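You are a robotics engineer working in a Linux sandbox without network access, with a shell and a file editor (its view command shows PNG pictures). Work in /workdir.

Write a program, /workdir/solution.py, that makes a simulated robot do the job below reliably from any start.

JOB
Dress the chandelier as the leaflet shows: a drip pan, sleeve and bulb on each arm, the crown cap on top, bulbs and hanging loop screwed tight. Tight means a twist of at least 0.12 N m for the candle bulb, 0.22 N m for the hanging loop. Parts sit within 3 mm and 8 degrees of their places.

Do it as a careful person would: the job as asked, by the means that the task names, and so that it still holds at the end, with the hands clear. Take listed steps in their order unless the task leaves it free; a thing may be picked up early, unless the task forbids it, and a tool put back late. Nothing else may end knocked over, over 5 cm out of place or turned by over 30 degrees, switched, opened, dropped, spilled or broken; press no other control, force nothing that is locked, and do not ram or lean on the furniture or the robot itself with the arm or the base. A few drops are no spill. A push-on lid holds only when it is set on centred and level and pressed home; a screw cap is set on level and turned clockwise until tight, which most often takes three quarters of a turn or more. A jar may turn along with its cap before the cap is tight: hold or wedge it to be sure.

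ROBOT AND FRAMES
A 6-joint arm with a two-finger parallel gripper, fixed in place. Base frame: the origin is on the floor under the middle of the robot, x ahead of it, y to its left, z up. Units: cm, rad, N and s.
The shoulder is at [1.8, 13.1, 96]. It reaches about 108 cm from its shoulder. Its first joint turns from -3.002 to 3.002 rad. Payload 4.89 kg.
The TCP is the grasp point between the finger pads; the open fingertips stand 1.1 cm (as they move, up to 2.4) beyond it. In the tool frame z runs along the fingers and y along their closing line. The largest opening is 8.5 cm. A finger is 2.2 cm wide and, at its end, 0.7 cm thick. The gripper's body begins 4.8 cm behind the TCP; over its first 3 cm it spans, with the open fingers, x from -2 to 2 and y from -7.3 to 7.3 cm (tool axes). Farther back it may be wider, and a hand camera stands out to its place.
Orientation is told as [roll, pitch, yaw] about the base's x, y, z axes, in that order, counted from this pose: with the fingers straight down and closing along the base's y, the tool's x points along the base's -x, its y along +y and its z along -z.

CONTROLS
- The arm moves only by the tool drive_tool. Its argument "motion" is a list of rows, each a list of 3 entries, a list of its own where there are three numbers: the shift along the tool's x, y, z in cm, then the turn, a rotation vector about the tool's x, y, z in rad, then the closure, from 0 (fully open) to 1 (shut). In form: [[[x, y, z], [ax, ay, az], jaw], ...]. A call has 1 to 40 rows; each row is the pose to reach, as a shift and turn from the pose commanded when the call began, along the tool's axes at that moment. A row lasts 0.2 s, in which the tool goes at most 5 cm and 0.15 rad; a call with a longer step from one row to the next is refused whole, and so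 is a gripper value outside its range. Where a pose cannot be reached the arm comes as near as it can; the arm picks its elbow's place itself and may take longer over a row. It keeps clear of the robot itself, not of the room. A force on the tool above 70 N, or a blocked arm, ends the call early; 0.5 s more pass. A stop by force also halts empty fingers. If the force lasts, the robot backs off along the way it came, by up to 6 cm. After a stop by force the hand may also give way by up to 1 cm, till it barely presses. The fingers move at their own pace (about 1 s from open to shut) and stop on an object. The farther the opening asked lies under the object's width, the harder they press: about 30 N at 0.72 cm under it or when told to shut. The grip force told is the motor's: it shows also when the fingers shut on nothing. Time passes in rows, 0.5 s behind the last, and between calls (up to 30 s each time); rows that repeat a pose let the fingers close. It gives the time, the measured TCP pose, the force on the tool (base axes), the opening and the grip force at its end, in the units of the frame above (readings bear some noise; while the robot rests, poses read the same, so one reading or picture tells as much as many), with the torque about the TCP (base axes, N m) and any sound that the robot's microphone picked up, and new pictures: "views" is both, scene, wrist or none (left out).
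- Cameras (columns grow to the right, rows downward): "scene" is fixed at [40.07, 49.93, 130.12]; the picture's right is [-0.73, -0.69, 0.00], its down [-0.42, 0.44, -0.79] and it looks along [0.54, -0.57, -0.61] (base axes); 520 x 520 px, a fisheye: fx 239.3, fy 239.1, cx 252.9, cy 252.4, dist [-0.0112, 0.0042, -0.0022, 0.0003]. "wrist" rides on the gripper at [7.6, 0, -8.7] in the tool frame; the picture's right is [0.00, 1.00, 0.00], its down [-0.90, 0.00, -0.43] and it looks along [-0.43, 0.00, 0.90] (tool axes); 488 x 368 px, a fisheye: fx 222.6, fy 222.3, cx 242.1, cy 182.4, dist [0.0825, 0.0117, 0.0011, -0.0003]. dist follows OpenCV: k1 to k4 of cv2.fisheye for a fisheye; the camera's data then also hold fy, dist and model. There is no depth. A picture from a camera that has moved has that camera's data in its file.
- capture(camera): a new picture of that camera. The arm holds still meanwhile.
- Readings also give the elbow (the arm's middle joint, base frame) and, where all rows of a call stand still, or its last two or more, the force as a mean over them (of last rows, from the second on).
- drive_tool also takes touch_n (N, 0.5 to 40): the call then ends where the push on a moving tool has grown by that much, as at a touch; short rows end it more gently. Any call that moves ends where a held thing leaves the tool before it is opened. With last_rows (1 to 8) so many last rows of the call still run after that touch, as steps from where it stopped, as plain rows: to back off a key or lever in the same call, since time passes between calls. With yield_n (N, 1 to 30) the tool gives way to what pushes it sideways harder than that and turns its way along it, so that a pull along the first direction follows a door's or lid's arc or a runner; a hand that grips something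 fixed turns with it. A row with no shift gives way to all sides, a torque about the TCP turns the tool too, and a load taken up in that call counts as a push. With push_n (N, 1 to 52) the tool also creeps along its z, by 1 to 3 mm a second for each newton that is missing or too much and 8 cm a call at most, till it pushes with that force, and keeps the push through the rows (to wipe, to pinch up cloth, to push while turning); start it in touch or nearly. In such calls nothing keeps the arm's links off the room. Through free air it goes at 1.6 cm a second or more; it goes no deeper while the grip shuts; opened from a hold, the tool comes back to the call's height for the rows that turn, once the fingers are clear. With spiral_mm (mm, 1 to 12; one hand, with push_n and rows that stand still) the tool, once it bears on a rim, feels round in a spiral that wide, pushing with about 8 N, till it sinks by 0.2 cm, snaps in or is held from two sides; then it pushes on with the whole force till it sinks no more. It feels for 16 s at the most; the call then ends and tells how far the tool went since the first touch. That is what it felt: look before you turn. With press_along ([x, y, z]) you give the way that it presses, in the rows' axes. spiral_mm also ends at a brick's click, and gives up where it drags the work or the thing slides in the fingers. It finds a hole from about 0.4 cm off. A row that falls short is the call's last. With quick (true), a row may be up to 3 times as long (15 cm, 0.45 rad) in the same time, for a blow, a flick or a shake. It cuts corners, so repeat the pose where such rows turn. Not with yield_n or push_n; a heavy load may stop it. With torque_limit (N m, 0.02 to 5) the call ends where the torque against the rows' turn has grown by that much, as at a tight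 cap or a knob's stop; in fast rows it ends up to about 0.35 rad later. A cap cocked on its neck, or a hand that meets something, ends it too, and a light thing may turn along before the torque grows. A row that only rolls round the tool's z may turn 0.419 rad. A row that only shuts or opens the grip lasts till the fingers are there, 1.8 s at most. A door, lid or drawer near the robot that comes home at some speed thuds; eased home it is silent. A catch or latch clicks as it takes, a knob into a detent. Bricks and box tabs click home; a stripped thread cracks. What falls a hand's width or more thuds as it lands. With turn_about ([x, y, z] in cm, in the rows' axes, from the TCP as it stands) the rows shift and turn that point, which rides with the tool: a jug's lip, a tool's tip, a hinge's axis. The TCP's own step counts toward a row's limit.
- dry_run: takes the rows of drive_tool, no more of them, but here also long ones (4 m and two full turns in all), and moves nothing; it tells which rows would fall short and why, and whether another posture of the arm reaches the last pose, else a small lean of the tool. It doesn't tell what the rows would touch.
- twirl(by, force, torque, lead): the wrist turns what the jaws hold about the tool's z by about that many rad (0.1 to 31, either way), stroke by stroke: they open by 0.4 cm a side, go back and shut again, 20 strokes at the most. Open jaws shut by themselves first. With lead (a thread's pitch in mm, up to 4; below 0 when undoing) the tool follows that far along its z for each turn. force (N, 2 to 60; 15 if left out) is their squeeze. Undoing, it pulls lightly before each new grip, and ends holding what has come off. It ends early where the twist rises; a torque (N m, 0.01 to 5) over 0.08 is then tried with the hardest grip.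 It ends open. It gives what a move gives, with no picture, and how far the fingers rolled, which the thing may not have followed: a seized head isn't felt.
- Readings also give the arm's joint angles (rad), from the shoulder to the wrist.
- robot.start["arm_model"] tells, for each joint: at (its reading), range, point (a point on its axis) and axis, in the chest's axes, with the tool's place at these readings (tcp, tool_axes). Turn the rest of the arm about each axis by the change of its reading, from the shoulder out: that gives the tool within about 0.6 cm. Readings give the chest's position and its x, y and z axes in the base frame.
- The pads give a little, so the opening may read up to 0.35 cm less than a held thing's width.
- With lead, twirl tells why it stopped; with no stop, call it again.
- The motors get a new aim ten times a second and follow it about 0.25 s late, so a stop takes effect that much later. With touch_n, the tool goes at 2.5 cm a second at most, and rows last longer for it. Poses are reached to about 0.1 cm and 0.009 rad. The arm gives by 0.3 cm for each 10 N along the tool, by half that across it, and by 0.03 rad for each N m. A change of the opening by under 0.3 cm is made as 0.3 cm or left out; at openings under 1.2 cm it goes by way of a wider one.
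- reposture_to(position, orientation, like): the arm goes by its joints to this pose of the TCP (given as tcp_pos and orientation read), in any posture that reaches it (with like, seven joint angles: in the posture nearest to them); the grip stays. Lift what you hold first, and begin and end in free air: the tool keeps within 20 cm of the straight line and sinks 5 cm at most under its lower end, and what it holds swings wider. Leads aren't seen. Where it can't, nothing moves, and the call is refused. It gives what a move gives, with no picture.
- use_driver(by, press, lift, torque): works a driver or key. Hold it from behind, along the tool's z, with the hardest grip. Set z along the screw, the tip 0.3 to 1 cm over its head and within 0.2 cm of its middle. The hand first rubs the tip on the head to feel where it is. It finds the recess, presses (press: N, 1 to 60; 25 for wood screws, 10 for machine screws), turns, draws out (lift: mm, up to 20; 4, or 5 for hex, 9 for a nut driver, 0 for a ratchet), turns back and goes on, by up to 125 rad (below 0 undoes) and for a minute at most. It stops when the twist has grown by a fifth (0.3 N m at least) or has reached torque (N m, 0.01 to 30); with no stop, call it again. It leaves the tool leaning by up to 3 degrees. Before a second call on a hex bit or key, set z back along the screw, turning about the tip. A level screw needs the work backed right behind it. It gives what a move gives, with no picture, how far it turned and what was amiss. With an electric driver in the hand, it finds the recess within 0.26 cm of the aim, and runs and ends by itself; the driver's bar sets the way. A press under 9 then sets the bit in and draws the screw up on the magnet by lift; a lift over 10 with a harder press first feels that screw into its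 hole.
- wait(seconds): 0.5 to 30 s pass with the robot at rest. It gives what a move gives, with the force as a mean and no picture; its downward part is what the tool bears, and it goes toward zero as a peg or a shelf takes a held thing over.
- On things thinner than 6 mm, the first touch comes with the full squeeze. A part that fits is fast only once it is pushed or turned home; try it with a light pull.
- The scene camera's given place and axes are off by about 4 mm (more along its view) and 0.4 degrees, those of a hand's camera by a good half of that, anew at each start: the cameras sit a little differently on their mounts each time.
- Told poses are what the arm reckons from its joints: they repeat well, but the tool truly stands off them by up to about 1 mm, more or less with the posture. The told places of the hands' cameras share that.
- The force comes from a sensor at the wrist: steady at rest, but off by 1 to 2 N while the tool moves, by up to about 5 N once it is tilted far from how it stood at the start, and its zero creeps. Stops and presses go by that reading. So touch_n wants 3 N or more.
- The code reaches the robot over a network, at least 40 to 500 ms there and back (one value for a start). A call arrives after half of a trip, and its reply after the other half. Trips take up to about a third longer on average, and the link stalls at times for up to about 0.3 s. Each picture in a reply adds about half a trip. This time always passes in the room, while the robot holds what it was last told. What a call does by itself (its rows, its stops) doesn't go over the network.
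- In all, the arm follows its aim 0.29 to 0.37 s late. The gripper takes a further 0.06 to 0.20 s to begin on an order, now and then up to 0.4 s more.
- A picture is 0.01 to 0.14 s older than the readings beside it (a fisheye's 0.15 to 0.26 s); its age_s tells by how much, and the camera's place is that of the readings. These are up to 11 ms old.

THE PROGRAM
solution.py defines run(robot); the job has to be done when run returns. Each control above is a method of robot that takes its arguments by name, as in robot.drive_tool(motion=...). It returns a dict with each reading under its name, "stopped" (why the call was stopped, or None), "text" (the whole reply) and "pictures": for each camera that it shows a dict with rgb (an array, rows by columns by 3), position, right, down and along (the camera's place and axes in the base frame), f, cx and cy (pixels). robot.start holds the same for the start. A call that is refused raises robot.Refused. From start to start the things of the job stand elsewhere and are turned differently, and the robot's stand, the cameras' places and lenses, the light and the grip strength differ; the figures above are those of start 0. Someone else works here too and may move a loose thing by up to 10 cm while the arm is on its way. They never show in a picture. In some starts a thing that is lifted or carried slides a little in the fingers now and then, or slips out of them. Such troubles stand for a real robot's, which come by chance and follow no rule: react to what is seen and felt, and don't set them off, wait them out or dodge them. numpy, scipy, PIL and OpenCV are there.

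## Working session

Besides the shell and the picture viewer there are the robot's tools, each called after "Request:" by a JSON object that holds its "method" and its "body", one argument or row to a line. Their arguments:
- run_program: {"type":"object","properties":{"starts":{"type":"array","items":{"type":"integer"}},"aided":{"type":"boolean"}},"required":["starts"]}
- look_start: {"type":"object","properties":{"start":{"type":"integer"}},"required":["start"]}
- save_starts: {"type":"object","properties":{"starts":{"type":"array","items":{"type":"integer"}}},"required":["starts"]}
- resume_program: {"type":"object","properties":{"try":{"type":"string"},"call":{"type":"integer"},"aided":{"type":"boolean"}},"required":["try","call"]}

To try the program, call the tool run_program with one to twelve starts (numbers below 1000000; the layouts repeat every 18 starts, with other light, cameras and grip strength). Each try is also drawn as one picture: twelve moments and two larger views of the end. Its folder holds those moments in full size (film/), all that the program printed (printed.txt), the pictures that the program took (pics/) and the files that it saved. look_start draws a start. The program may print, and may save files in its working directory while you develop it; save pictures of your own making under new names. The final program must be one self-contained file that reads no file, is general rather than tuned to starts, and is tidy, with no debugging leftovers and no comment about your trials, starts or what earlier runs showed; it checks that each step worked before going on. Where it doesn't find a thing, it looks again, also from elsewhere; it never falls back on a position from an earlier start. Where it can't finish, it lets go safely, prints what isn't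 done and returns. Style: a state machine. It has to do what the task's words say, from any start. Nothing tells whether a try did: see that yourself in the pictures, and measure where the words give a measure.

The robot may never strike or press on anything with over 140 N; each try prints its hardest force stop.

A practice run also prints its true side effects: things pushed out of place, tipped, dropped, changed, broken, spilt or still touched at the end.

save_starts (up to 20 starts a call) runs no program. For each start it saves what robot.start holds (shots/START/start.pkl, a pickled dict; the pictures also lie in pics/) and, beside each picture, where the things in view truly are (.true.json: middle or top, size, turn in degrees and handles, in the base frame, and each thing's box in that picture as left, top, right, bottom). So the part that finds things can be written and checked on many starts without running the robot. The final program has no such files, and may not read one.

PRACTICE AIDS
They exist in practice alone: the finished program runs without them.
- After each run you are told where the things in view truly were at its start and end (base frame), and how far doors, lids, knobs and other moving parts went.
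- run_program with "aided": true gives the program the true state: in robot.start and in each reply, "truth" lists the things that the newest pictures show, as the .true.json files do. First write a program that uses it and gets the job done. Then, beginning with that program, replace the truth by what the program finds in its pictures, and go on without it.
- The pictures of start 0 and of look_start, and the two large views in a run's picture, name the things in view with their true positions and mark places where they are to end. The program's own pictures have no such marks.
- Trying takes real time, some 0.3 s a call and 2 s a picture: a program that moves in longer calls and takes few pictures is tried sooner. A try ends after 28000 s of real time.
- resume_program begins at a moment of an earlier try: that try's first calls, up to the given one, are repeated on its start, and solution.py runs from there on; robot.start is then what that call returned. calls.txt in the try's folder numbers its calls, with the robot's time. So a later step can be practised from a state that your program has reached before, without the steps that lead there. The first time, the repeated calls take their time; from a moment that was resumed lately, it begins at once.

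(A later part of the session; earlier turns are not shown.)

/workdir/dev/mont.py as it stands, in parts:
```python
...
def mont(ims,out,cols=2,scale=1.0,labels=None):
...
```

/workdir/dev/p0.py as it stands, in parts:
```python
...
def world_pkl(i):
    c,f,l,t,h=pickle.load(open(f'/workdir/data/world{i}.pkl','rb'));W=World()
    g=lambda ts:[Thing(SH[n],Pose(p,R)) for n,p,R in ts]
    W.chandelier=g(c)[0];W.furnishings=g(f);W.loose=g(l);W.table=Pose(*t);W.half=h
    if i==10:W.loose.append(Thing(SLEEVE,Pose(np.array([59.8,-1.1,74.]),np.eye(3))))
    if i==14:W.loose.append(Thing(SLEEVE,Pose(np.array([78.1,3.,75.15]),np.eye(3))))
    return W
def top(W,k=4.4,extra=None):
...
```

```bash
cd /workdir/dev; cat src/40_view.py src/50_world.py
```

```text
# ---------------------------------------------------------------- seeing

# Colours as (brightness, its spread, blueness, its spread), in log ratios to the table's blue.
COLOURS = {'table': (-.1, .4, 0., .085), 'dark': (-.95, .27, -.28, .12), 'bronze': (-.1, .28, -.53, .055),
           'pale': (.12, .25, -.39, .055), 'white': (.62, .17, -.32, .09), 'wood': (.15, .3, -.76, .08),
           'brass': (0., .4, -1.25, .25)}
# How a colour's outline shows, going outward: as weights of lighter, darker, bluer and less blue.
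CONTRAST = {'dark': (1, 0, 0, 0), 'white': (0, .6, 1, 0), 'brass': (0, 0, .7, 0), 'wood': (0, 0, 1.2, 0),
            'pale': (.3, .35, 1.6, 1.2), 'bronze': (.3, .3, 1.6, .6)}
ANY_CONTRAST = (1.6, 1.6, 1.6, 1.6)         # for a part in the air, which may be in shade or before anything
ON_TABLE = (1., 1., .005, 1e-4, 1e-4, 1.)

# Match is the share of the visible outline that lies on an edge; seen counts the views by the share that they show.
Fit = namedtuple('Fit', 'pose match seen')


class Edges(namedtuple('Edges', 'points normals offset good seen')):
    """Outline points, their normals in pixels per cm, the offsets and strengths of their edges, and the share in sight."""

    def slope(self, centre, frame):
        """How many pixels each point moves outward for shifts along, and turns about, the axes of frame."""
        return np.hstack([self.normals @ frame, np.cross(self.points - centre, self.normals) @ frame])


class View:
    """One picture with its camera. Pixels that the hand covers are never used."""

    def __init__(self, picture, blue=None, tool=None, opening=OPEN):
        self.told = Pose(np.array(picture['position'], float), axes(picture['along'], np.array(picture['right'], float)))
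        self.camera, self.tool = self.told, tool
        self.focal, self.centre = np.array([picture['f'], picture['fy']]), np.array([picture['cx'], picture['cy']])
        self.lens = np.append(np.array(picture['dist'])[::-1], 1.)
        rgb = picture['rgb'].astype(np.float32) + 4
        smooth = cv2.GaussianBlur(rgb, (0, 0), .9)
        self.blue = self.table_colour(smooth, blue)
        self.rgb = cv2.GaussianBlur(rgb, (0, 0), .6) / self.blue
        ratio = np.log(smooth / self.blue)
        self.light, self.tint = ratio.mean(2), ratio[..., 2] - ratio[..., 0]
        self.free = np.zeros(self.light.shape, np.uint8)
        cv2.circle(self.free, tuple(int(c) for c in self.centre), int(self.focal[0] * 1.13), 1, -1)
        self.free[:2] = self.free[-2:] = self.free[:, :2] = self.free[:, -2:] = 0
        if tool is not None:
            for low, high in hand_boxes(opening)[:-2]:
                edges = np.linspace(corners(low, high), corners(low, high)[:, None], 6).reshape(-1, 3)
                cv2.fillConvexPoly(self.free, cv2.convexHull(self.pixels(tool.apply(edges)).astype(np.int32)), 0)
            self.free = cv2.erode(self.free, np.ones((5, 5), np.uint8))

    @staticmethod
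    def table_colour(rgb, known):
        red, green, blue = np.moveaxis(rgb[::2, ::2], 2, 0)
        tint = np.log(blue / red)
        bluish = (green > 45) & (green > 1.06 * red) & (tint > .11)
        if known is not None:
            bluish &= abs(tint - math.log(known[2] / known[0])) < .08
        if known is not None and bluish.mean() < .1 or not bluish.any():
            return known if known is not None else np.float32([100, 118, 132])
        return np.median(rgb[::2, ::2][bluish], 0)

    def share(self, colour):
        """How likely each pixel is to show this colour; 'other' stands for all but the table's."""
        odds = {name: np.exp(-((self.light - a) / b) ** 2 / 2 - ((self.tint - c) / d) ** 2 / 2) for name, (a, b, c, d) in COLOURS.items()}
        total = sum(odds.values()) + .002
        odds.update(other=total - odds['table'], pale=odds['pale'] + .7 * odds['white'])
        return odds[colour] / total

    def pixels(self, points):
        local = (points - self.camera.p) @ self.camera.R
        off = np.hypot(local[..., 0], local[..., 1]) + 1e-9
        angle = np.minimum(np.arctan2(off, local[..., 2]), 1.7)
        return local[..., :2] * (angle * np.polyval(self.lens, angle * angle) / off)[..., None] * self.focal + self.centre

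    @staticmethod
    def sample(image, pixels):
        return cv2.remap(image, pixels.astype(np.float32), None, cv2.INTER_LINEAR)

    def clear_of(self, spheres):
        """The mask of usable pixels that show none of these spheres."""
        mask = self.free.copy()
        sizes = 1.1 * spheres[:, 3] * self.focal[0] / np.linalg.norm(spheres[:, :3] - self.camera.p, axis=1) + 1
        for centre, size in zip(np.rint(self.pixels(spheres[:, :3])).astype(int).tolist(), np.rint(sizes).astype(int).tolist()):
            cv2.circle(mask, centre, size, 0, -1)
        return mask

    def outline(self, shape, pose):
        """Points on a shape's outline, about two pixels apart, with their outward normals and their pieces' numbers."""
        eye, found = self.camera.p, []
        for piece in (pose.apply(cloud) for _, cloud in shape.pieces):
            local = (piece - eye) @ axes(piece.mean(0) - eye, np.array([1., .1, .01]))
            start = piece[cv2.convexHull((local[:, :2] / local[:, 2:]).astype(np.float32), returnPoints=False)[:, 0]]
            run = np.roll(start, -1, 0) - start
            normal = np.cross(unit(start + run - eye), unit(start - eye))
            reach = np.append(0, np.cumsum(np.linalg.norm(normal, axis=1)))
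            place = np.interp(np.arange(0, reach[-1], max(2 / self.focal[0], reach[-1] / 160)), reach, np.arange(len(reach)))
            side = place.astype(int)
            found.append((start[side] + run[side] * (place - side)[:, None], unit(normal)[side], unit(normal)))
        points, normals = (np.vstack([f[i] for f in found]) for i in (0, 1))
        owner = np.repeat(np.arange(len(found)), [len(f[0]) for f in found])
        keep = np.ones(len(points), bool)
        for i, (_, _, sides) in enumerate(found):
            keep &= (owner == i) | ((unit(points - eye) @ sides.T).max(1) > 1.5 / self.focal[0])
        return points[keep], normals[keep], owner[keep]

    def edges(self, shape, pose, mask, span, contrast=None):
        """The nearest good edge across a shape's outline, at each point of it that the mask leaves in sight."""
        points, normals, owner = self.outline(shape, pose)
        seen = self.sample(mask, self.pixels(points)[None])[0] > 0
        points, normals, owner = points[seen], normals[seen], owner[seen]
        if not seen.any():
            return Edges(points, normals, np.zeros(0), np.zeros(0), 0.)
        pixel = np.linalg.norm(points - self.camera.p, axis=1, keepdims=True) / self.focal[0]
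        steps = np.arange(-math.ceil(2 * span) - 2., math.ceil(2 * span) + 3.)
        profile = self.sample(self.rgb, self.pixels(points[:, None] + steps[:, None] * (normals * pixel)[:, None]))
        rise = (profile[:, 2:] - profile[:, :-2]) / (profile.mean((1, 2), keepdims=True) + .2)
        light, tint = rise.mean(2), rise[..., 2] - rise[..., 0]
        expected = np.array([contrast or CONTRAST[colour] for colour, _ in shape.pieces])[owner]
        strength = (np.maximum([light, -light, tint, -tint], 0) * expected.T[:, :, None]).sum(0)
        before, here, after = strength[:, :-2], strength[:, 1:-1], strength[:, 2:]
        offset = steps[2:-2] + np.clip((after - before) / (2 * np.maximum(2 * here - before - after, 1e-6)), -.5, .5)
        good = np.where((here >= before) & (here >= after), np.clip(here / .2 - .15, 0, 1), 0)
        best = np.arange(len(points)), (good * np.exp(-(offset / span) ** 2 / 2)).argmax(1)
        return Edges(points, normals / pixel, offset[best], good[best], seen.mean())


def settle(found, slopes, span, spread, change):
    """One robust least-squares step of some parameters toward the edges found, and how well the edges then match."""
    slope, prior = np.vstack(slopes), np.diag(np.array(spread, float) ** -2)
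    offset, good = np.concatenate([e.offset for e in found]), np.concatenate([e.good for e in found])
    step = np.zeros(len(change))
    for _ in range(3):
        weighted = slope.T * (good / (1 + ((offset - slope @ step) * 1.6 / span) ** 2) ** 2 / span ** 2)
        step = np.linalg.solve(weighted @ slope + prior, weighted @ offset - prior @ change)
    return change + step, (good * np.exp(-(offset - slope @ step) ** 2 / 2)).sum() / (len(good) + 4)


def fit(shape, pose, views, masks=None, spread=ON_TABLE, frame=np.eye(3), spans=(4, 3, 2, 1.5, 1, 1), contrast=None):
    """Moves a shape until its outline lies on the edges in the views.

    Spread is how far the pose may be off, as three shifts and three turns along the axes of frame."""
    middle, first, change = shape.spheres[:, :3].mean(0), pose, np.zeros(6)
    for span in spans:
        found = [view.edges(shape, pose, mask, span, contrast) for view, mask in zip(views, masks or [v.free for v in views])]
        change, match = settle(found, [e.slope(pose.apply(middle), frame) for e in found], span, spread, change)
        pose = first.turned(turn(frame @ change[3:]), first.apply(middle)).moved(frame @ change[:3])
    return Fit(pose, match, sum(e.seen for e in found))


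def calibrate(pose, views):
    """Fits the chandelier and the camera's true seat on the hand together. Gives the fit and that seat."""
    first, change = pose, np.zeros(12)
    for span in (4, 3, 3, 2, 2, 1.5, 1, 1, 1):
        found = [view.edges(CHANDELIER, pose, view.free, span) for view in views]
        slopes = [np.hstack([e.slope(pose.p, np.eye(3)), -e.slope(*view.camera)]) for e, view in zip(found, views)]
        change, match = settle(found, slopes, span, (1, 1, 1e-4, 1e-6, 1e-6, .1, .1, .1, .2, .0015, .0015, .0015), change)
        pose, seat = Pose(first.p + change[:3], turn(change[3:6]) @ first.R), Pose(change[6:9], turn(change[9:]))
        for view in views:
            view.camera = view.told * seat
    return Fit(pose, match, sum(e.seen for e in found)), seat


def fit_in_hand(shape, pose, view, margin):
    """Fits a held part. It counts as slid or swung between the pads if it then matches better by this margin."""
    tool = view.tool

    def loosely(start, spans):
        return fit(shape, start, [view], None, (.25, .1, .25, .02, .06, .02), tool.R, spans, ANY_CONTRAST)

    def merit(found):
        return (found.match - .35) * found.seen - np.dot(found.pose.gap(pose), (.03, .1))
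    snug = fit(shape, pose, [view], None, (.12, .1, .15, .02, .025, .02), tool.R, (8, 6, 4, 3, 2, 1.5, 1, 1), ANY_CONTRAST)
    starts = [pose.turned(turn(tool.R[:, 1] * swing), tool.p).moved(tool.R @ (x, 0, z))
              for x, z, swing in itertools.product((-.9, -.45, 0, .45, .9), (-.7, 0, .7, 1.4), (-.3, -.15, 0, .15, .3))]
    rough = sorted((loosely(start, (8, 5, 3, 2)) for start in starts), key=merit)[-8:]
    slid = max((loosely(found.pose, (2, 1.5, 1, 1)) for found in rough), key=merit)
    return slid if merit(slid) > merit(snug) + margin else snug._replace(pose=pose.blend(snug.pose, .6))


class Plan:
    """What the views show at a given height, laid out on a level grid and averaged."""

    def __init__(self, views, masks, low, high, cell):
        self.views, self.masks, self.low, self.cell = views, masks, np.array(low[:2]), cell
        self.grid = np.stack(np.meshgrid(*(np.arange(a, b, cell) for a, b in zip(low[:2], high[:2])), [0.]), -1)[:, :, 0]

    def layer(self, z, colour):
        """The mean share of a colour in each cell at height z; nearer views count more, and unseen cells get little."""
        points, share, total = self.grid + UP * z, .015, .1
        for view, mask in zip(self.views, self.masks):
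            pixels = view.pixels(points)
            weight = View.sample(mask, pixels) * np.minimum(45 ** 2 / ((points - view.camera.p) ** 2).sum(2), 2)
            share, total = share + View.sample(view.share(colour), pixels) * weight, total + weight
        return np.float32(share / total)

    def search(self, shape, rest, z, yaws, floor, count, inside=None, colour=None):
        """The best places for a resting shape, as poses, judged by its footprint at height z above the table."""
        spheres = placed(rest, shape.spheres)
        spheres = spheres[abs(spheres[:, 2] - z) < spheres[:, 3] + 1]
        n = int((np.linalg.norm(spheres[:, :2], axis=1) + spheres[:, 3]).max() / self.cell + 1.2 / self.cell)
        cells = np.stack(np.meshgrid(*[np.arange(-n, n + 1) * self.cell] * 2), -1)
        gap = (np.linalg.norm(cells[:, :, None] - spheres[:, :2], axis=3) - spheres[:, 3]).min(2).astype(np.float32)
        share = self.layer(TABLE + z, colour or shape.pieces[0][0])
        scores = []
        for yaw in yaws:
            turned = cv2.warpAffine(gap, cv2.getRotationMatrix2D((n, n), -math.degrees(yaw), 1), gap.shape, borderValue=9)
            body, border = (k.astype(np.float32) / k.sum() for k in (turned < -.05, abs(turned - .7) < .35))
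            scores.append(cv2.filter2D(share, -1, body - .8 * border))
        score, which = np.max(scores, 0), np.argmax(scores, 0)
        peaks = (score > floor) & (score >= cv2.dilate(score, np.ones((int(2.4 / self.cell) | 1,) * 2, np.uint8)))
        if inside is not None:
            peaks[peaks] = inside(self.grid[peaks])
        order = np.argsort(-score[peaks])[:count]
        return [Pose(p + UP * TABLE, turn(UP * yaws[i])) * rest for p, i in zip(self.grid[peaks][order], which[peaks][order])]
# ---------------------------------------------------------------- what is where

class Thing:
    def __init__(self, shape, pose):
        self.shape, self.pose = shape, pose
        self.slack = shape in THREADS       # it still has to be screwed tight

    @property
    def spheres(self):
        return placed(self.pose, self.shape.spheres)

    @property
    def middle(self):
        return self.spheres[:, :3].mean(0)


def reversed_pose(shape, pose):
    """The pose of a lying part that is turned end for end."""
    return pose.turned(turn(UP * np.pi), pose.apply(UP * (shape.spheres[:, 2].max() + .4) / 2 + UP * .3 * (shape is BULB)))


def touching(a, b):
    """How far two sets of spheres stay apart; below zero where they overlap."""
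    return (np.linalg.norm(a[:, None, :3] - b[:, :3], axis=2) - a[:, None, 3] - b[:, 3]).min()


def largest_patch(cells, grain):
    """The largest connected patch among the marked cells, without what is thinner than grain; all cells if there is none."""
    count, labels, stats, _ = cv2.connectedComponentsWithStats(cv2.morphologyEx(np.uint8(cells), cv2.MORPH_OPEN, np.ones((grain, grain))))
    return labels == (1 + stats[1:, 4].argmax() if count > 1 else 0)


class World:
    """The table, the chandelier, the furnishings and the parts, as last seen."""
    SEARCHES = [(BULB, 0, 1.75, 15, .35), (PAN, 0, 1.1, 1, .25), (CAP, 0, 1., 1, .25),
                (SLEEVE, 0, 5., 1, .2), (SLEEVE, 1, 1.3, 12, .3), (LOOP, 0, 1., 24, .3)]

    def __init__(self):
        self.chandelier = self.table = self.half = None
        self.furnishings, self.loose, self.fitted = [], [], []
        self.failed = []        # tool poses in which taking or putting on a part went wrong

    def failures(self, thing):
        return sum(np.linalg.norm(pose.p - thing.middle) < 6 for pose in self.failed)

    def things(self, *without):
        return [t for t in [self.chandelier] + self.furnishings + self.fitted + self.loose if t and t not in without]

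    def spheres(self, *without):
        return np.vstack([t.spheres for t in self.things(*without)] + [np.zeros((0, 4))])

    def posts(self, shape):
        """The points on the table under the posts that still lack a part of this shape."""
        spots = [SOCKET_RADIUS * heading(i * np.pi / 2) for i in range(4)] if ORDER.count(shape) > 1 else [np.zeros(3)]
        return [p for p in self.chandelier.pose.apply(np.array(spots))
                if not any(t.shape is shape and np.linalg.norm((t.pose.p - p)[:2]) < 3 for t in self.fitted)]

    def masks(self, views, things):
        """For each view the pixels that these things leave clear; the chandelier's flat foot hides nothing."""
        spheres = np.vstack([t.spheres[t.spheres[:, 2] > TABLE + .6] if t is self.chandelier else t.spheres for t in things])
        return [view.clear_of(spheres) for view in views]

    def sight(self, view, target, *without):
        """The pixels of a view in which nothing stands before the target, given as spheres."""
        spheres = self.spheres(*without)
        nearer = np.linalg.norm(spheres[:, :3] - view.camera.p, axis=1) < np.linalg.norm(target[:, :3] - view.camera.p, axis=1).mean()
        spheres = spheres[nearer & (spheres[:, 2] > target[:, 2].min())]
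        apart = (np.linalg.norm(spheres[:, None, :3] - target[:, :3], axis=2) - target[:, 3]).min(1) > .5
        return view.clear_of(spheres[apart])

    def on_table(self, points, margin=0.):
        return (abs((points - self.table.p) @ self.table.R)[..., :2] + margin < self.half).all(-1)

    def ground(self, point):
        """The height of the highest thing that may bear a part at this place."""
        x, y, _ = abs(self.chandelier.pose.inverse().apply(point))
        tops = [t.shape.pieces[0][1][:, 2].max() for t in self.furnishings
                if t.shape is not LEAFLET and (abs(t.pose.inverse().apply(point))[:2] < (15, 4)).all()]
        return TABLE + max(tops + [.75 * (x + y < 9.9)])

    def find_chandelier(self, views):
        plan = Plan(views, [v.free for v in views], (-60, -110), (120, 110), .5)
        fits = [fit(CHANDELIER, pose, views) for pose in plan.search(SOCKETS, UPRIGHT, 13, np.radians(np.arange(0, 90, 2)), .3, 4)]
        fits = [f for f in fits if f.match > .4 and f.seen > 1]
        if fits:
            self.chandelier = Thing(CHANDELIER, max(fits, key=lambda f: f.match).pose)
        return bool(fits)

    def find_furnishings(self, views):
        """The table's edges, the two wooden racks and the leaflet."""
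        centre, self.furnishings = self.chandelier.pose.p, []
        masks = self.masks(views, [self.chandelier] + self.fitted)
        plan = Plan(views, masks, centre - 85, centre + 85, .5)
        middle, size, angle = cv2.minAreaRect(np.float32(plan.grid[largest_patch(plan.layer(TABLE, 'table') > .4, 5)][:, :2]))
        back = heading(math.radians(angle + 90 * (size[0] > size[1])))
        self.table = Pose(np.array([*middle, TABLE]), axes(UP, np.cross(back, UP) * np.sign(back[:2] @ middle)))
        self.half = np.array([max(size), min(size)]) / 2
        for pose in plan.search(BLOCK, UPRIGHT, 2, np.radians(np.arange(0, 180, 5)), .42, 4, self.on_table):
            found, shape = max(((fit(s, pose, views, masks, spans=(6, 4, 3, 2, 1, 1)), s) for s in (BLOCK, BOARD)), key=lambda f: f[0].match)
            if found.match > .5 and all(t.shape is not shape for t in self.furnishings):
                self.furnishings.append(Thing(shape, found.pose))
        masks = self.masks(views, [self.chandelier] + self.fitted + self.furnishings)
        plan = Plan(views, masks, centre - 85, centre + 85, .5)
        yaws = bearing(self.table.R[:, 0]) + np.radians(np.arange(-60, 61, 3))
        fits = [fit(LEAFLET, pose, views, masks, (3, 3, .005, 1e-4, 1e-4, 1), spans=(12, 8, 6, 4, 3, 2, 1, 1))
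                for pose in plan.search(LEAFLET, UPRIGHT, 0, yaws, .4, 3, lambda p: self.on_table(p, 12), 'other')]
        self.furnishings += [Thing(LEAFLET, f.pose) for f in sorted(fits, key=lambda f: -f.match)[:1]]

    @staticmethod
    def measure(shape, pose, views, masks, **options):
        """Fits a resting part; one that stands on something else may stand at any height."""
        spheres = placed(pose, shape.spheres)
        rise, lean = (.1, .01) if (spheres[:, 2] - spheres[:, 3]).min() > TABLE + .3 else (.005, 1e-4)
        return fit(shape, pose, views, masks, (1, 1, rise, lean, lean, 1 if abs(pose.R[2, 2]) < .9 else 1e-4),
                   contrast=ANY_CONTRAST if pose.p[2] > TABLE + 7 else None, **options)

    def measure_nearby(self, thing, view):
        """Fits a resting part in a close picture; if it has rolled or been nudged, its surroundings are searched."""
        shape, masks = thing.shape, [self.sight(view, thing.spheres, thing)]
        found = self.measure(shape, thing.pose, [view], masks)
        if found.match > .65:
            return found
        others, yaws = self.spheres(thing), (-.35, 0, .35) if abs(thing.pose.R[2, 2]) < .9 else (0,)
        starts = [thing.pose.turned(turn(UP * yaw), thing.middle).moved((x, y, 0))
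                  for x, y, yaw in itertools.product(np.arange(-2, 3), np.arange(-2, 3), yaws)]
        fits = [self.measure(shape, start, [view], masks, spans=(8, 6, 4, 3, 2, 1.5, 1, 1)) for start in starts]
        fits = [f for f in fits if f.match > max(.6, found.match + .15) and f.seen > .5]
        return max([found] + [f for f in fits if touching(placed(f.pose, shape.spheres), others) > -.8], key=lambda f: f.match)

    def measure_on_post(self, thing, views, highest=0.):
        """Fits a part that is on its post, where it may sit higher than thought, up to this height."""
        shape, fits = thing.shape, []
        for rise in np.arange(0, max(highest - thing.pose.p[2], .1), .5):
            pose = thing.pose.moved(UP * rise)
            masks = [self.sight(view, placed(pose, shape.spheres), thing) for view in views]
            found = [fit(shape, pose, views, masks, (.08, .08, .2, .02, .02, .2 if shape is LOOP else 1e-4), contrast=contrast)
                     for contrast in (None, ANY_CONTRAST)]
            fits += [(f.match - .08 * (rise > 0) - (f.seen < .3), f) for f in found]
        return max(fits, key=lambda f: f[0])[1]

    def find_parts(self, views):
        """Looks for all parts that are not yet on the chandelier, and tells whether it found them.

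        A part that stays missing keeps its last place, to be kept clear of and looked at from close by."""
        tall = [self.chandelier] + self.fitted + [t for t in self.furnishings if t.shape is LEAFLET]
        masks = self.masks(views, tall)
        reach = self.table.apply(corners((*-self.half, 0), (*self.half, 0)))
        plan, candidates = Plan(views, masks, reach.min(0) - 3, reach.max(0) + 3, .3), []
        wanted = list(ORDER)
        for thing in self.fitted:
            wanted.remove(thing.shape)
        for shape, rest, z, turns, floor in (s for s in self.SEARCHES if s[0] in wanted):
            yaws = np.arange(turns) * (2 if shape is LOOP else 1) * np.pi / turns
            for pose in plan.search(shape, shape.rests[rest], z, yaws, floor, 24 if z > 3 else 12, lambda p: self.on_table(p, -1)):
                lifts = {0., self.ground(Thing(shape, pose).middle) - TABLE}
                for start, lift in itertools.product([pose] + [reversed_pose(shape, pose)] * (shape is BULB), lifts):
                    candidates.append((shape, self.measure(shape, start.moved(UP * lift), views, masks)))
        candidates += [(t.shape, self.measure(t.shape, t.pose, views, masks)) for t in self.loose]
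        before, self.loose = self.loose, []
        for threshold in (.72, .55):
            for shape, found in sorted(candidates, key=lambda c: -c[1].match):
                thing = Thing(shape, found.pose)
                if found.match > threshold and found.seen > .8 and shape in wanted and touching(thing.spheres, self.spheres()) > -.8:
                    self.loose.append(thing)
                    wanted.remove(shape)
            masks = self.masks(views, tall + self.loose)
            candidates = [(s, self.measure(s, f.pose, views, masks)) for s, f in candidates if s in wanted and f.match > .25]
        self.loose += [t for t in before if t.shape in wanted
                       and not any(np.linalg.norm(t.middle - new.middle) < 2 for new in self.loose)]
        return not wanted
```

```bash
cd /workdir/dev; cat patch.py build.sh rec.py p0.py p1.py p2.py p4.py p7.py par.sh ed.py mis.py; ls ../runs | tail -30
```

```text
# ================= development only
import pickle, sys, time, traceback
np.set_printoptions(precision=2, suppress=True, linewidth=250)
_log = open('log.txt', 'w'); _rec = []; _S = dict(pic=0, call=0, state='', truth=None, clock=0, job=None)
def L(*a): print(*a, file=_log, flush=True)
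class _Robot:
    def __init__(s, r): s.r, s.start, s.Refused = r, r.start, r.Refused
    def __getattr__(s, n):
        def f(**k):
            rep = getattr(s.r, n)(**k); _S['call'] += 1; _S['rep'] = rep
            if rep.get('truth'): _S['truth'] = rep['truth']
            if 'clock' in rep: _S['clock'] = rep['clock']
            if 'leant' in rep.get('text', ''): L('   LEANT', rep['text'][rep['text'].index('leant') - 14:][:70].replace(chr(10), ' '), rep['joint angles'])
            if rep.get('sound'): L('   SOUND', rep['sound'])
            if n == 'capture': _S['pic'] += 1; _S['picture'] = rep['pictures']['wrist']
            return rep
        return f
def _truth(name, p):
    c = [t for t in _S['truth'] or [] if t['name'] == name]
    if not c: return ''
    t = min(c, key=lambda t: np.linalg.norm(t['centre'] - p)); return f"T{t['centre']} {t['yaw']} {t['tilt']} d={t['centre'] - p}"
_MID = {'drip pan': .8, 'candle sleeve': 3.55, 'candle bulb': 4.85, 'crown cap': .75, 'hanging loop': 3.}
_send = Arm.send
def send(self, poses, **k):
    ok = _send(self, poses, **k)
    L(f"   #{_S['call']} n{len(poses)}", *[a[:6] for a in k if a != 'press_along'], self.pose.p, 'e', self.pose.p - poses[-1].p, (1000 * turn_of(self.pose.R @ poses[-1].R.T)).round().astype(int), 'F', self.force, 'T', self.torque, 'w', self.opening, self.squeeze, (self.stopped or '').replace('stopped in ','')[:50])
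    return ok
Arm.send = send
def _logged(name, function, get):
    def f(*a, **k):
        r = function(*a, **k); shape, pose = get(*a); m = UP * _MID.get(shape.name, 0)
        L(f"   {name} pic{_S['pic']} {shape.name} match {r.match:.2f} seen {r.seen:.2f} at", r.pose.apply(m), 'moved', r.pose.p - pose.p, np.degrees(turn_of(r.pose.R @ pose.R.T)).round(1), _truth(shape.name, r.pose.apply(m)))
        if _rec: _rec[-1]['fits'].append((shape.name, tuple(pose), tuple(r.pose)))
        return r
    return f
fit_in_hand = _logged('hand', fit_in_hand, lambda s, p, *a: (s, p))
World.measure_nearby = _logged('near', World.measure_nearby, lambda w, t, *a: (t.shape, t.pose))
World.measure_on_post = _logged('post', World.measure_on_post, lambda w, t, *a: (t.shape, t.pose))
_look = Job.look
def look(self):
    v = _look(self); p = dict(_S['picture']); p['rgb'] = cv2.imencode('.png', p['rgb'])[1]
    _rec.append(dict(pic=p, state=_S['state'], tool=tuple(self.arm.pose), w=self.arm.opening, seat=tuple(self.seat), blue=v.blue, fits=[], truth=_S['truth'], call=_S['call'],
                     table=self.world.table and (tuple(self.world.table), self.world.half), held=self.held and tuple(self.held), things=[(t.shape.name, tuple(t.pose)) for t in self.world.things()]))
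    return v
Job.look = look
def _wrap(n):
    state = getattr(Job, n)
    def step(self):
        _S['state'] = n; t = time.process_time()
        L(f"== {n} call {_S['call']} clock {_S['clock']}", self.thing.shape.name if self.thing else '', f'fitted {len(self.world.fitted)}', f'turns {self.turns:.2f} arc {len(self.arc.p)} tilt {np.degrees(np.arccos(min(1, -self.arc.R[0, 2, 2]))):.0f}' if n == 'stroke' else '')
        if n == 'approach': p = self.pick; L(f'   pick aside={self.aside} cost {p.cost:.1f} h {p.grip.frame.p[2]} w {p.grip.width} pitch {p.pitch:.0f} open {p.opening:.1f} at', p.thing.middle)
        try: r = state(self)
        except Exception as e:
            L('!! MISHAP', n, repr(e)); _S['mis'] = _S.get('mis', 0) + 1
            if _S['mis'] >= PATIENCE: self.setbacks = 99
            raise
        if n == 'survey':
            L('   seat', self.seat.p, 1000 * turn_of(self.seat.R), 'chandelier', self.world.chandelier.pose.p, 'loose', len(self.world.loose), 'pics', _S['pic'], 'awkward', [(t.shape.name, t.middle) for t in self.awkward])
        if n == 'stroke' and not self.thing.slack: L(f'   TIGHT turns {self.turns:.2f}')
        if time.process_time() - t > 3: L(f'   cpu {time.process_time() - t:.0f}')
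        return r
    step.__name__ = n; setattr(Job, n, step)
for _n in 'survey choose approach grip carry set_down align insert check embrace stroke recover finish'.split(): _wrap(_n)
def run(robot):
    try: Job(_Robot(robot)).run()
    except Exception: L(traceback.format_exc()); print(traceback.format_exc()[-600:])
    pickle.dump(_rec, open('rec.pkl', 'wb'))
#!/bin/bash
cd /workdir/dev
python3 - "$@" <<'P'
import glob,sys
s='\n\n\n'.join(open(f).read().strip('\n') for f in sorted(glob.glob('src/*.py')))+'\n'
if len(sys.argv)>1:s+=open('patch.py').read()+f'PATIENCE = {sys.argv[1]}\n'
open('../solution.py','w').write(s);compile(s,'s','exec');print(s.count('\n'),'lines')
P
from lib import *
SH={s.name:s for s in (PAN,SLEEVE,BULB,CAP,LOOP,CHANDELIER,BLOCK,BOARD,LEAFLET,SOCKET,STUD,SLEEVED,CAPPED)}
_c={}
def rec(run):
    if run not in _c:_c[run]=pickle.load(open(f'/workdir/runs/{run}/rec.pkl','rb'))
    return _c[run]
def view(run,n):
    r=rec(run)[n-1];p=dict(r['pic']);p['rgb']=cv2.imdecode(p['rgb'],1)
    v=View(p,r['blue'],Pose(*r['tool']),r['w']);v.camera=v.told*Pose(*r['seat']);v.raw=p['rgb'];v.r=r;return v
def world_at(r):
    W=World();T=[Thing(SH[n],Pose(*p)) for n,p in r['things']]
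    W.chandelier=T[0];W.furnishings=[t for t in T if t.shape in (BLOCK,BOARD,LEAFLET)]
    parts=[t for t in T if t.shape in ORDER];W.fitted=[t for t in parts if t.pose.p[2]>82];W.loose=[t for t in parts if t.pose.p[2]<=82]
    if 'table' in r and r['table']:W.table,W.half=Pose(*r['table'][0]),r['table'][1]
    return W
def shown(run,n,k=1.4,things=False):
    v=view(run,n);it=[(SH[s],Pose(*b),(0,0,255)) for s,a,b in v.r['fits']][:2]
    if things:it+=[(SH[s],Pose(*p),(0,255,0)) for s,p in v.r['things']]
    return draw(v,it,k=k)
if __name__=='__main__':
    L=eval(sys.argv[1]);k=float(sys.argv[2]) if len(sys.argv)>2 else 1.
    mont([shown(r,n,k) for r,n in L],'m.png',2 if k>1.1 else 3,1,[f'{r[4:]} {n}' for r,n in L])
from lib import *
SH={s.name:s for s in (PAN,SLEEVE,BULB,CAP,LOOP,CHANDELIER,BLOCK,BOARD,LEAFLET)}
def world_pkl(i):
    c,f,l,t,h=pickle.load(open(f'/workdir/data/world{i}.pkl','rb'));W=World()
    g=lambda ts:[Thing(SH[n],Pose(p,R)) for n,p,R in ts]
    W.chandelier=g(c)[0];W.furnishings=g(f);W.loose=g(l);W.table=Pose(*t);W.half=h
    if i==10:W.loose.append(Thing(SLEEVE,Pose(np.array([59.8,-1.1,74.]),np.eye(3))))
    if i==14:W.loose.append(Thing(SLEEVE,Pose(np.array([78.1,3.,75.15]),np.eye(3))))
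    return W
def top(W,k=4.4,extra=None):
    im=np.full((int(80*k),int(128*k),3),255,np.uint8);T=W.table.inverse()
    f=lambda p:(int((p[0]+64)*k*16),int((40-p[1])*k*16))
    cv2.rectangle(im,f((-60,-35)),f((60,35)),(220,190,160),-1,8,4)
    col={PAN:(40,90,140),SLEEVE:(0,160,0),BULB:(255,255,255),CAP:(0,0,255),LOOP:(255,0,255),CHANDELIER:(0,0,0),BLOCK:(100,170,210),BOARD:(130,200,240),LEAFLET:(180,180,180)}
    for t in W.furnishings+W.loose+W.fitted+[W.chandelier]:
        for s in placed(T,t.spheres):cv2.circle(im,f(s),int(s[3]*k*16),col[t.shape],-1,cv2.LINE_AA,4)
    for r in (60,80,90):cv2.circle(im,f(T.apply(np.array([6,0,74.]))),int(r*k*16),(0,200,255),1,cv2.LINE_AA,4)
    return im
if __name__=='__main__':
    mont([top(world_pkl(i)) for i in range(18)],'m.png',3,1)
from p0 import *
def kin(i):return Kinematics(pickle.load(open(f'/workdir/shots/{i}/start.pkl','rb')))
def sim(i):
    W=world_pkl(i);P=Planner(kin(i),W);t0=time.time();o=f'{i}:'
    for shape in ORDER:
        c=[t for t in W.loose if t.shape is shape]
        ps=[p for p in (P.fetch(t) for t in c) if p] or [p for p in (P.fetch(t,True) for t in c) if p]
        if not ps:
            t=c[0];o+=f" [{shape.name.split()[1]} NONE picks={len(P.picks(t,fine=True))} at {t.middle.round(0)}]";spot=W.posts(shape)[0]
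        else:
            p=min(ps,key=lambda p:p.cost);t=p.thing;d=P.deliveries(t,p.pose.inverse()*p.part,p.grip.width,W.posts(shape))[0];spot=d.spot
            e,l=P.leave(p);r=P.space(t).route(l[-1],d.look,p.grip.width,placed(p.pose.inverse(),t.spheres))
            o+=f" {shape.name.split()[1][0]}{p.pitch:.0f}/{p.cost:.1f}"+('' if r else 'NOROUTE')
        W.loose.remove(t);t.pose=Pose(spot+UP*MOUNTS[shape].home,np.eye(3));W.fitted.append(t)
    print(o,f'{time.time()-t0:.0f}s',flush=True)
if __name__=='__main__':
    for i in eval(sys.argv[1]):sim(i)
from p1 import *
def hand_img(W,pose,opening,target,k=14,load=None):
    "top and two side views around target"
    ims=[];T=W.table.R
    for a,b in ((T[:,0],T[:,1]),(T[:,0],UP),(T[:,1],UP)):
        im=np.full((440,440,3),255,np.uint8);c=target+UP*9*(b@UP)
        f=lambda p:(int((220+(p-c)@a*k)*16),int((220-(p-c)@b*k)*16))
        col={PAN:(40,90,140),SLEEVE:(0,160,0),BULB:(200,200,0),CAP:(0,0,255),LOOP:(255,0,255),CHANDELIER:(0,0,0),BLOCK:(100,170,210),BOARD:(130,200,240),LEAFLET:(180,180,180)}
        for t in W.things():
            for s in t.spheres:
                if np.linalg.norm((s[:3]-target)[:2])<20:cv2.circle(im,f(s[:3]),int(s[3]*k*16),col[t.shape],1,cv2.LINE_AA,4)
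        if pose is not None:
            for bx in hand_boxes(opening):
                cv2.polylines(im,[cv2.convexHull(np.array([f(p) for p in pose.apply(corners(*bx))]))],True,(255,0,0),1,cv2.LINE_AA,4)
        ims.append(im)
    return ims
def near(W,xy):return min(W.loose,key=lambda t:np.linalg.norm(t.middle[:2]-xy))
def stage(W,shape,keep):
    for s in ORDER:
        if s is shape:break
        t=next(t for t in W.loose if t.shape is s and t is not keep);W.loose.remove(t);t.pose=Pose(W.posts(s)[0]+UP*MOUNTS[s].home,np.eye(3));W.fitted.append(t)
if __name__=='__main__':
  ims=[];L=[]
  for i,xy in eval(sys.argv[1]):
    W=world_pkl(i);t=near(W,xy);P=Planner(kin(i),W);ps=P.picks(t,fine=True);print(i,t.shape.name,t.middle,len(ps),[(round(p.cost,1),p.pitch,bool(P.leave(p))) for p in ps[:3]])
    ims.append(hand_img(W,ps[0].pose if ps else None,ps[0].opening if ps else 0,t.middle)[0]);L.append(f'{i} {t.shape.name}')
  mont(ims,'m.png',4,1,L)
def why(S,pose,opening):
    q,sl=S.kinematics.solve(pose);P,arm=S.kinematics.chain(q);d=np.linalg.norm(arm[0][:,None]-S.spheres[:,:3],axis=2)-S.spheres[:,3]-Kinematics.RADII[:,None]
    o=[];i=0
    for n,(c,_) in zip('upper elbow fore w1 w2 w3'.split(),Kinematics.LINKS):
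        e=d[i:i+c];a,b=np.unravel_index(e.argmin(),e.shape);i+=c
        if e.min()<2:o.append(f'{n}[{a}] {e.min():.2f} at {S.world.chandelier.pose.inverse().apply(S.spheres[b,:3]).round(1)}')
    return f'hand {hand_gap(P,opening,S.spheres)[0]:.2f} '+'; '.join(o)
from p1 import *
for i in eval(sys.argv[1]):
    W=world_pkl(i);P=Planner(kin(i),W);t0=time.time();o=f'{i}:'
    for t in sorted(W.loose,key=lambda t:ORDER.index(t.shape)):
        O=P.outlook(t);p=O.fetch(t);n=t.shape.name.split()[1][0]
        if p:o+=f" {n}{p.pitch:.0f}/{p.cost:.1f}";continue
        f=lambda p:f"{p.grip.frame.p[2]},{p.pitch:.0f}/{p.cost:.1f}" if p else 'NONE'
        o+=f" [{n}{t.middle[:2].round()} now {f(P.fetch(t,True))} later {f(O.fetch(t,True))}]"
    print(o,f'{time.time()-t0:.0f}s',flush=True)
from p2 import *
for i,xy in eval(sys.argv[1]):
    W=world_pkl(i);t=near(W,xy);P=Planner(kin(i),W);t0=time.time();p=P.fetch(t,True);print(i,t.shape.name,f'{time.time()-t0:.1f}s',p and (round(p.cost,1),p.grip.frame.p[2],round(p.pitch),p.opening))
    if not p:
        p=P.picks(t,False,24)[0];print('   empty',bool(P.space().way_out(p.pose,p.opening)));continue
    for S,w,o,l in zip((P.space(),P.space(t)),P.leave(p),(p.opening,p.grip.width),(None,placed(p.pose.inverse(),t.spheres))):
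        path=Pose.stack(along([p.pose]+w,.3,.02));c=S.clearance(path,o,l)
        print('  ',len(w),'legs',w[-1].p-p.pose.p,round(w[-1].gap(p.pose)[1],2),'clear',c[::max(1,len(c)//14)].round(2),'min',c.min().round(2),'q3',P.kinematics.solve(path)[0][:,2].min().round(3))
#!/bin/bash
export OMP_NUM_THREADS=1 OPENBLAS_NUM_THREADS=1
timeout 560 python3 $1 "${2:-range(0,18,2)}" > o1.txt 2>&1 & timeout 560 python3 $1 "${3:-range(1,18,2)}" > o2.txt 2>&1; wait; cat o1.txt o2.txt
def sub(f,a,b,all=False):
    f='/workdir/dev/'+f;s=open(f).read();assert a in s,(f,a[:80]);assert all or s.count(a)==1,(f,'many',a[:80]);open(f,'w').write(s.replace(a,b))
def between(f,a,b,new):
    f='/workdir/dev/'+f;s=open(f).read();i=s.index(a);j=s.index(b,i+1) if b else len(s);open(f,'w').write(s[:i]+new+s[j:])
import sys,re
# usage: mis.py run before [which]  -> lines before each mishap
run=sys.argv[1];n=int(sys.argv[2]);which=eval(sys.argv[3]) if len(sys.argv)>3 else None
L=open(f'/workdir/runs/{run}/log.txt').read().split('\n')
def short(l):
    l=re.sub(r' +',' ',l).replace('[ ','[').replace(' ]',']').replace('candle ','').replace('drip ','').replace('hanging ','').replace('crown ','')
    l=re.sub(r' T \[[^]]*\]','',l);return l[:170]
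k=0
for i,l in enumerate(L):
    if l.startswith('!!'):
        if which is None or k in which:print(f'--- {run} mishap {k} line {i}');print('\n'.join(short(x) for x in L[max(0,i-n):i+1]))
        k+=1
020_start11
021_start1
021_start11
021_start13
021_start2
021_start7
021_start9
022_start13
023_start7
024_start0
024_start10
024_start12
024_start14
024_start15
024_start16
024_start17
024_start3
024_start4
024_start5
024_start6
024_start8
025_start18
025_start20
025_start24
025_start25
025_start27
025_start30
025_start31
025_start32
025_start33
```

```bash
cd /workdir/dev; python3 mis.py 025_start24 14 [0]; echo; python3 mis.py 025_start33 10 [0,1]; echo; python3 mis.py 025_start32 5 [0]; grep -n "^!!\|^== carry\|pick aside" ../runs/025_start32/log.txt | tail -24 | cut -c1-150
```

```text
--- 025_start24 mishap 0 line 34
== choose call 31 clock 78.1 fitted 0 
 cpu 7
== approach call 31 clock 78.1 loop fitted 0 
 pick aside=True cost 9.4 h 0.7 w 2.6 pitch 98 open 4.4 at [69.73 -62.41 74.99]
 #32 n3 [65.84 -59.01 109.] e [-0.04 0.04 -0.] [2 -2 2] F [-0.3 0.1 0.9] w 4.4 0.0 
 #33 n23 [71.45 -61.32 93.95] e [0.01 -0.05 -0.04] [-1 0 0] F [-0.6 0. 0.2] w 4.4 0.1 
 #34 n19 [74.47 -61.32 81.64] e [0. -0.05 -0.04] [-3 1 -1] F [-0.1 0.1 -0.3] w 4.4 0.0 
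 near pic15 loop match 0.91 seen 0.68 at [69.69 -62.43 75.] moved [-0.08 0.01 -0.] [-0. -0. 0.5] T[69.6, -62.5, 75.0] -91.0 103 d=[-0.09 -0.07 0.]
 #36 n15 touch_ [72.48 -62.63 77.01] e [-0.08 0.01 -0.02] [5 -4 3] F [-0.4 -0.2 0.2] w 4.4 0.0 
== grip call 36 clock 113.2 loop fitted 0 
 near pic16 loop match 0.86 seen 0.90 at [69.65 -62.45 75.] moved [-0.03 -0.04 -0.] [-0. -0. -0.3] T[69.6, -62.5, 75.0] -91.0 103 d=[-0.05 -0.05 0.]
 #38 n3 [72.49 -62.61 77.03] e [-0.07 0.03 0.] [5 -4 3] F [-0.4 -0.1 0.3] w 2.55 16.6 
 #39 n13 touch_ [73.94 -59.74 81.82] e [-0.03 -0.03 0.02] [2 5 3] F [-0.1 -0.2 -1.1] w 2.55 17.0 
== carry call 39 clock 119.7 loop fitted 0 
!! MISHAP carry Mishap('there is no way with the loop')

--- 025_start33 mishap 0 line 58
 #50 n18 [44.92 -54.14 85.57] e [0.04 0.06 0.16] [-3 -1 -2] F [-0.3 -0.7 -0.1] w 5.24 0.1 
 near pic18 loop match 0.82 seen 0.80 at [48.19 -56.33 75.] moved [0.04 0. -0.] [-0. -0. 0.8] T[48.2, -56.4, 75.0] -111.0 103 d=[0.01 -0.07 0.]
 #52 n26 touch_ [46.63 -55.55 76.64] e [-0.01 -0.01 -0.04] [-3 -1 2] F [0.3 -0.8 0.1] w 5.24 0.0 
== grip call 52 clock 182.5 loop fitted 0 
 near pic19 loop match 0.72 seen 0.79 at [48.12 -56.27 75.] moved [-0.08 0.03 -0.] [-0. -0. -0.7] T[48.2, -56.4, 75.0] -111.0 103 d=[0.08 -0.13 0.]
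 #54 n3 touch_ [46.58 -55.5 76.65] e [-0. -0.04 -0.03] [8 0 1] F [-0.1 -0.5 -0.3] w 5.24 0.0 
 #55 n3 [46.57 -55.5 76.68] e [-0.01 -0.04 0.] [7 1 1] F [-0.2 -0.6 -0.3] w 3.95 18.0 
 #56 n20 touch_ [46.79 -55.28 76.85] e [2.15 -3.03 -4.59] [-60 -70 45] F [-0.7 -0.9 -0.3] w 4.51 0.3 row 5: the force on the tool changed by as much as
 #57 n3 [46.78 -55.29 76.86] e [-0.03 0.1 0.18] [0 0 -17] F [-0.4 -0.8 -0.1] w 5.8 0.0 
 #58 n21 touch_ [45.12 -53.92 85.62] e [0.06 0.19 0.21] [0 0 -17] F [-0.5 -1. -0.4] w 5.8 0.0 
!! MISHAP grip Mishap("stopped in row 5: the force on the tool changed by as much as was asked; the commanded pose now lies on the row's line, as far along as the tool go
--- 025_start33 mishap 1 line 91
 #83 n39 [52.21 -61.05 90.83] e [-0.06 0.05 -0.02] [1 3 4] F [0.3 -0.4 0.9] w 3.72 0.1 
 #84 n3 [53.14 -60.31 89.9] e [-0.06 0.02 -0.01] [-1 -3 4] F [-0.2 -0.5 0.4] w 3.72 0.0 
 #85 n6 [53.14 -60.34 82.86] e [-0.06 -0.01 -0.05] [-1 -3 4] F [0.2 -0.1 0.9] w 3.72 0.0 
 near pic30 loop match 0.84 seen 0.77 at [48.61 -56.5 75.] moved [-0.09 0.09 0.] [0. 0. 0.4] T[48.7, -56.6, 75.0] -129.0 103 d=[0.09 -0.1 -0.]
 #87 n19 touch_ [51.33 -58.73 77.42] e [0.01 0.01 0.04] [3 5 -5] F [0.4 -0.5 1.] w 3.72 0.0 
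== grip call 87 clock 292.0 loop fitted 0 
 near pic31 loop match 0.80 seen 0.76 at [48.59 -56.54 75.] moved [0. -0.02 0.] [-0. -0. 0.7] T[48.7, -56.6, 75.0] -129.0 103 d=[0.11 -0.06 -0.]
 #89 n3 [51.33 -58.73 77.42] e [0.01 0.01 0.04] [3 5 -5] F [0.5 -0.1 1.2] w 2.55 18.6 
 #90 n20 touch_ [54.22 -63.41 81.58] e [-0.01 0.06 0.] [-1 9 2] F [-0.2 -0.1 -0.6] w 2.55 18.6 
== carry call 90 clock 299.8 loop fitted 0 
!! MISHAP carry Mishap('there is no way with the loop')

--- 025_start32 mishap 0 line 88
== choose call 69 clock 236.9 bulb fitted 0 
 cpu 7
== approach call 69 clock 236.9 sleeve fitted 0 
 pick aside=True cost 8.6 h 6.0 w 2.5 pitch -2 open 3.6 at [92.33 -18.96 78.37]
 #70 n3 [79.03 -60.07 83.57] e [-0.08 -0.04 0.11] [-2 -5 -4] F [0.8 -0.6 -0.7] w 3.6 0.1 
!! MISHAP approach Mishap('no way leads to the sleeve')
16:   pick aside=True cost 0.9 h 0.7 w 2.6 pitch 120 open 4.4 at [ 85.84 -54.75  74.99]
25:== carry call 25 clock 73.5 hanging loop fitted 0 
38:   pick aside=True cost 4.8 h 7.2 w 3.3 pitch 40 open 5.1 at [ 76.49 -25.98  75.73]
51:== carry call 45 clock 148.7 candle bulb fitted 0 
64:   pick aside=True cost 6.8 h 0.3 w 1.3 pitch 61 open 2.0 at [ 77.72 -15.59  75.73]
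74:== carry call 61 clock 207.2 candle bulb fitted 0 
87:   pick aside=True cost 8.6 h 6.0 w 2.5 pitch -2 open 3.6 at [ 92.33 -18.96  78.37]
89:!! MISHAP approach Mishap('no way leads to the candle sleeve')
107:   pick aside=True cost 10.4 h 6.0 w 2.5 pitch -5 open 3.2 at [ 92.36 -18.93  78.38]
109:!! MISHAP approach Mishap('no way leads to the candle sleeve')
125:   pick aside=True cost 12.0 h 6.0 w 2.5 pitch -5 open 3.2 at [ 92.33 -18.93  78.41]
127:!! MISHAP approach Mishap('no way leads to the candle sleeve')
144:   pick aside=True cost 14.6 h 6.0 w 2.5 pitch -1 open 3.6 at [ 92.37 -18.93  78.42]
146:!! MISHAP approach Mishap('no way leads to the candle sleeve')
162:   pick aside=True cost 15.9 h 6.0 w 2.5 pitch -5 open 3.2 at [ 92.33 -18.94  78.44]
164:!! MISHAP approach Mishap('no way leads to the candle sleeve')
181:   pick aside=True cost 18.0 h 6.0 w 2.5 pitch -5 open 3.2 at [ 92.35 -18.93  78.44]
183:!! MISHAP approach Mishap('no way leads to the candle sleeve')
199:   pick aside=True cost 19.7 h 6.0 w 2.5 pitch -4 open 3.2 at [ 92.36 -18.94  78.44]
201:!! MISHAP approach Mishap('no way leads to the candle sleeve')
218:   pick aside=True cost 21.6 h 6.0 w 2.5 pitch -1 open 3.6 at [ 92.35 -18.94  78.43]
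230:== carry call 196 clock 624.1 candle sleeve fitted 0 
231:!! MISHAP carry Mishap('there is no way with the candle sleeve')
```

```bash
cd /workdir/dev; python3 -c "
from p0 import *
mont([top(world_pkl(i)) for i in (6,14,15,12)],'m.png',2,1,['6','14','15','12'])"
```

```text
(no output)
```

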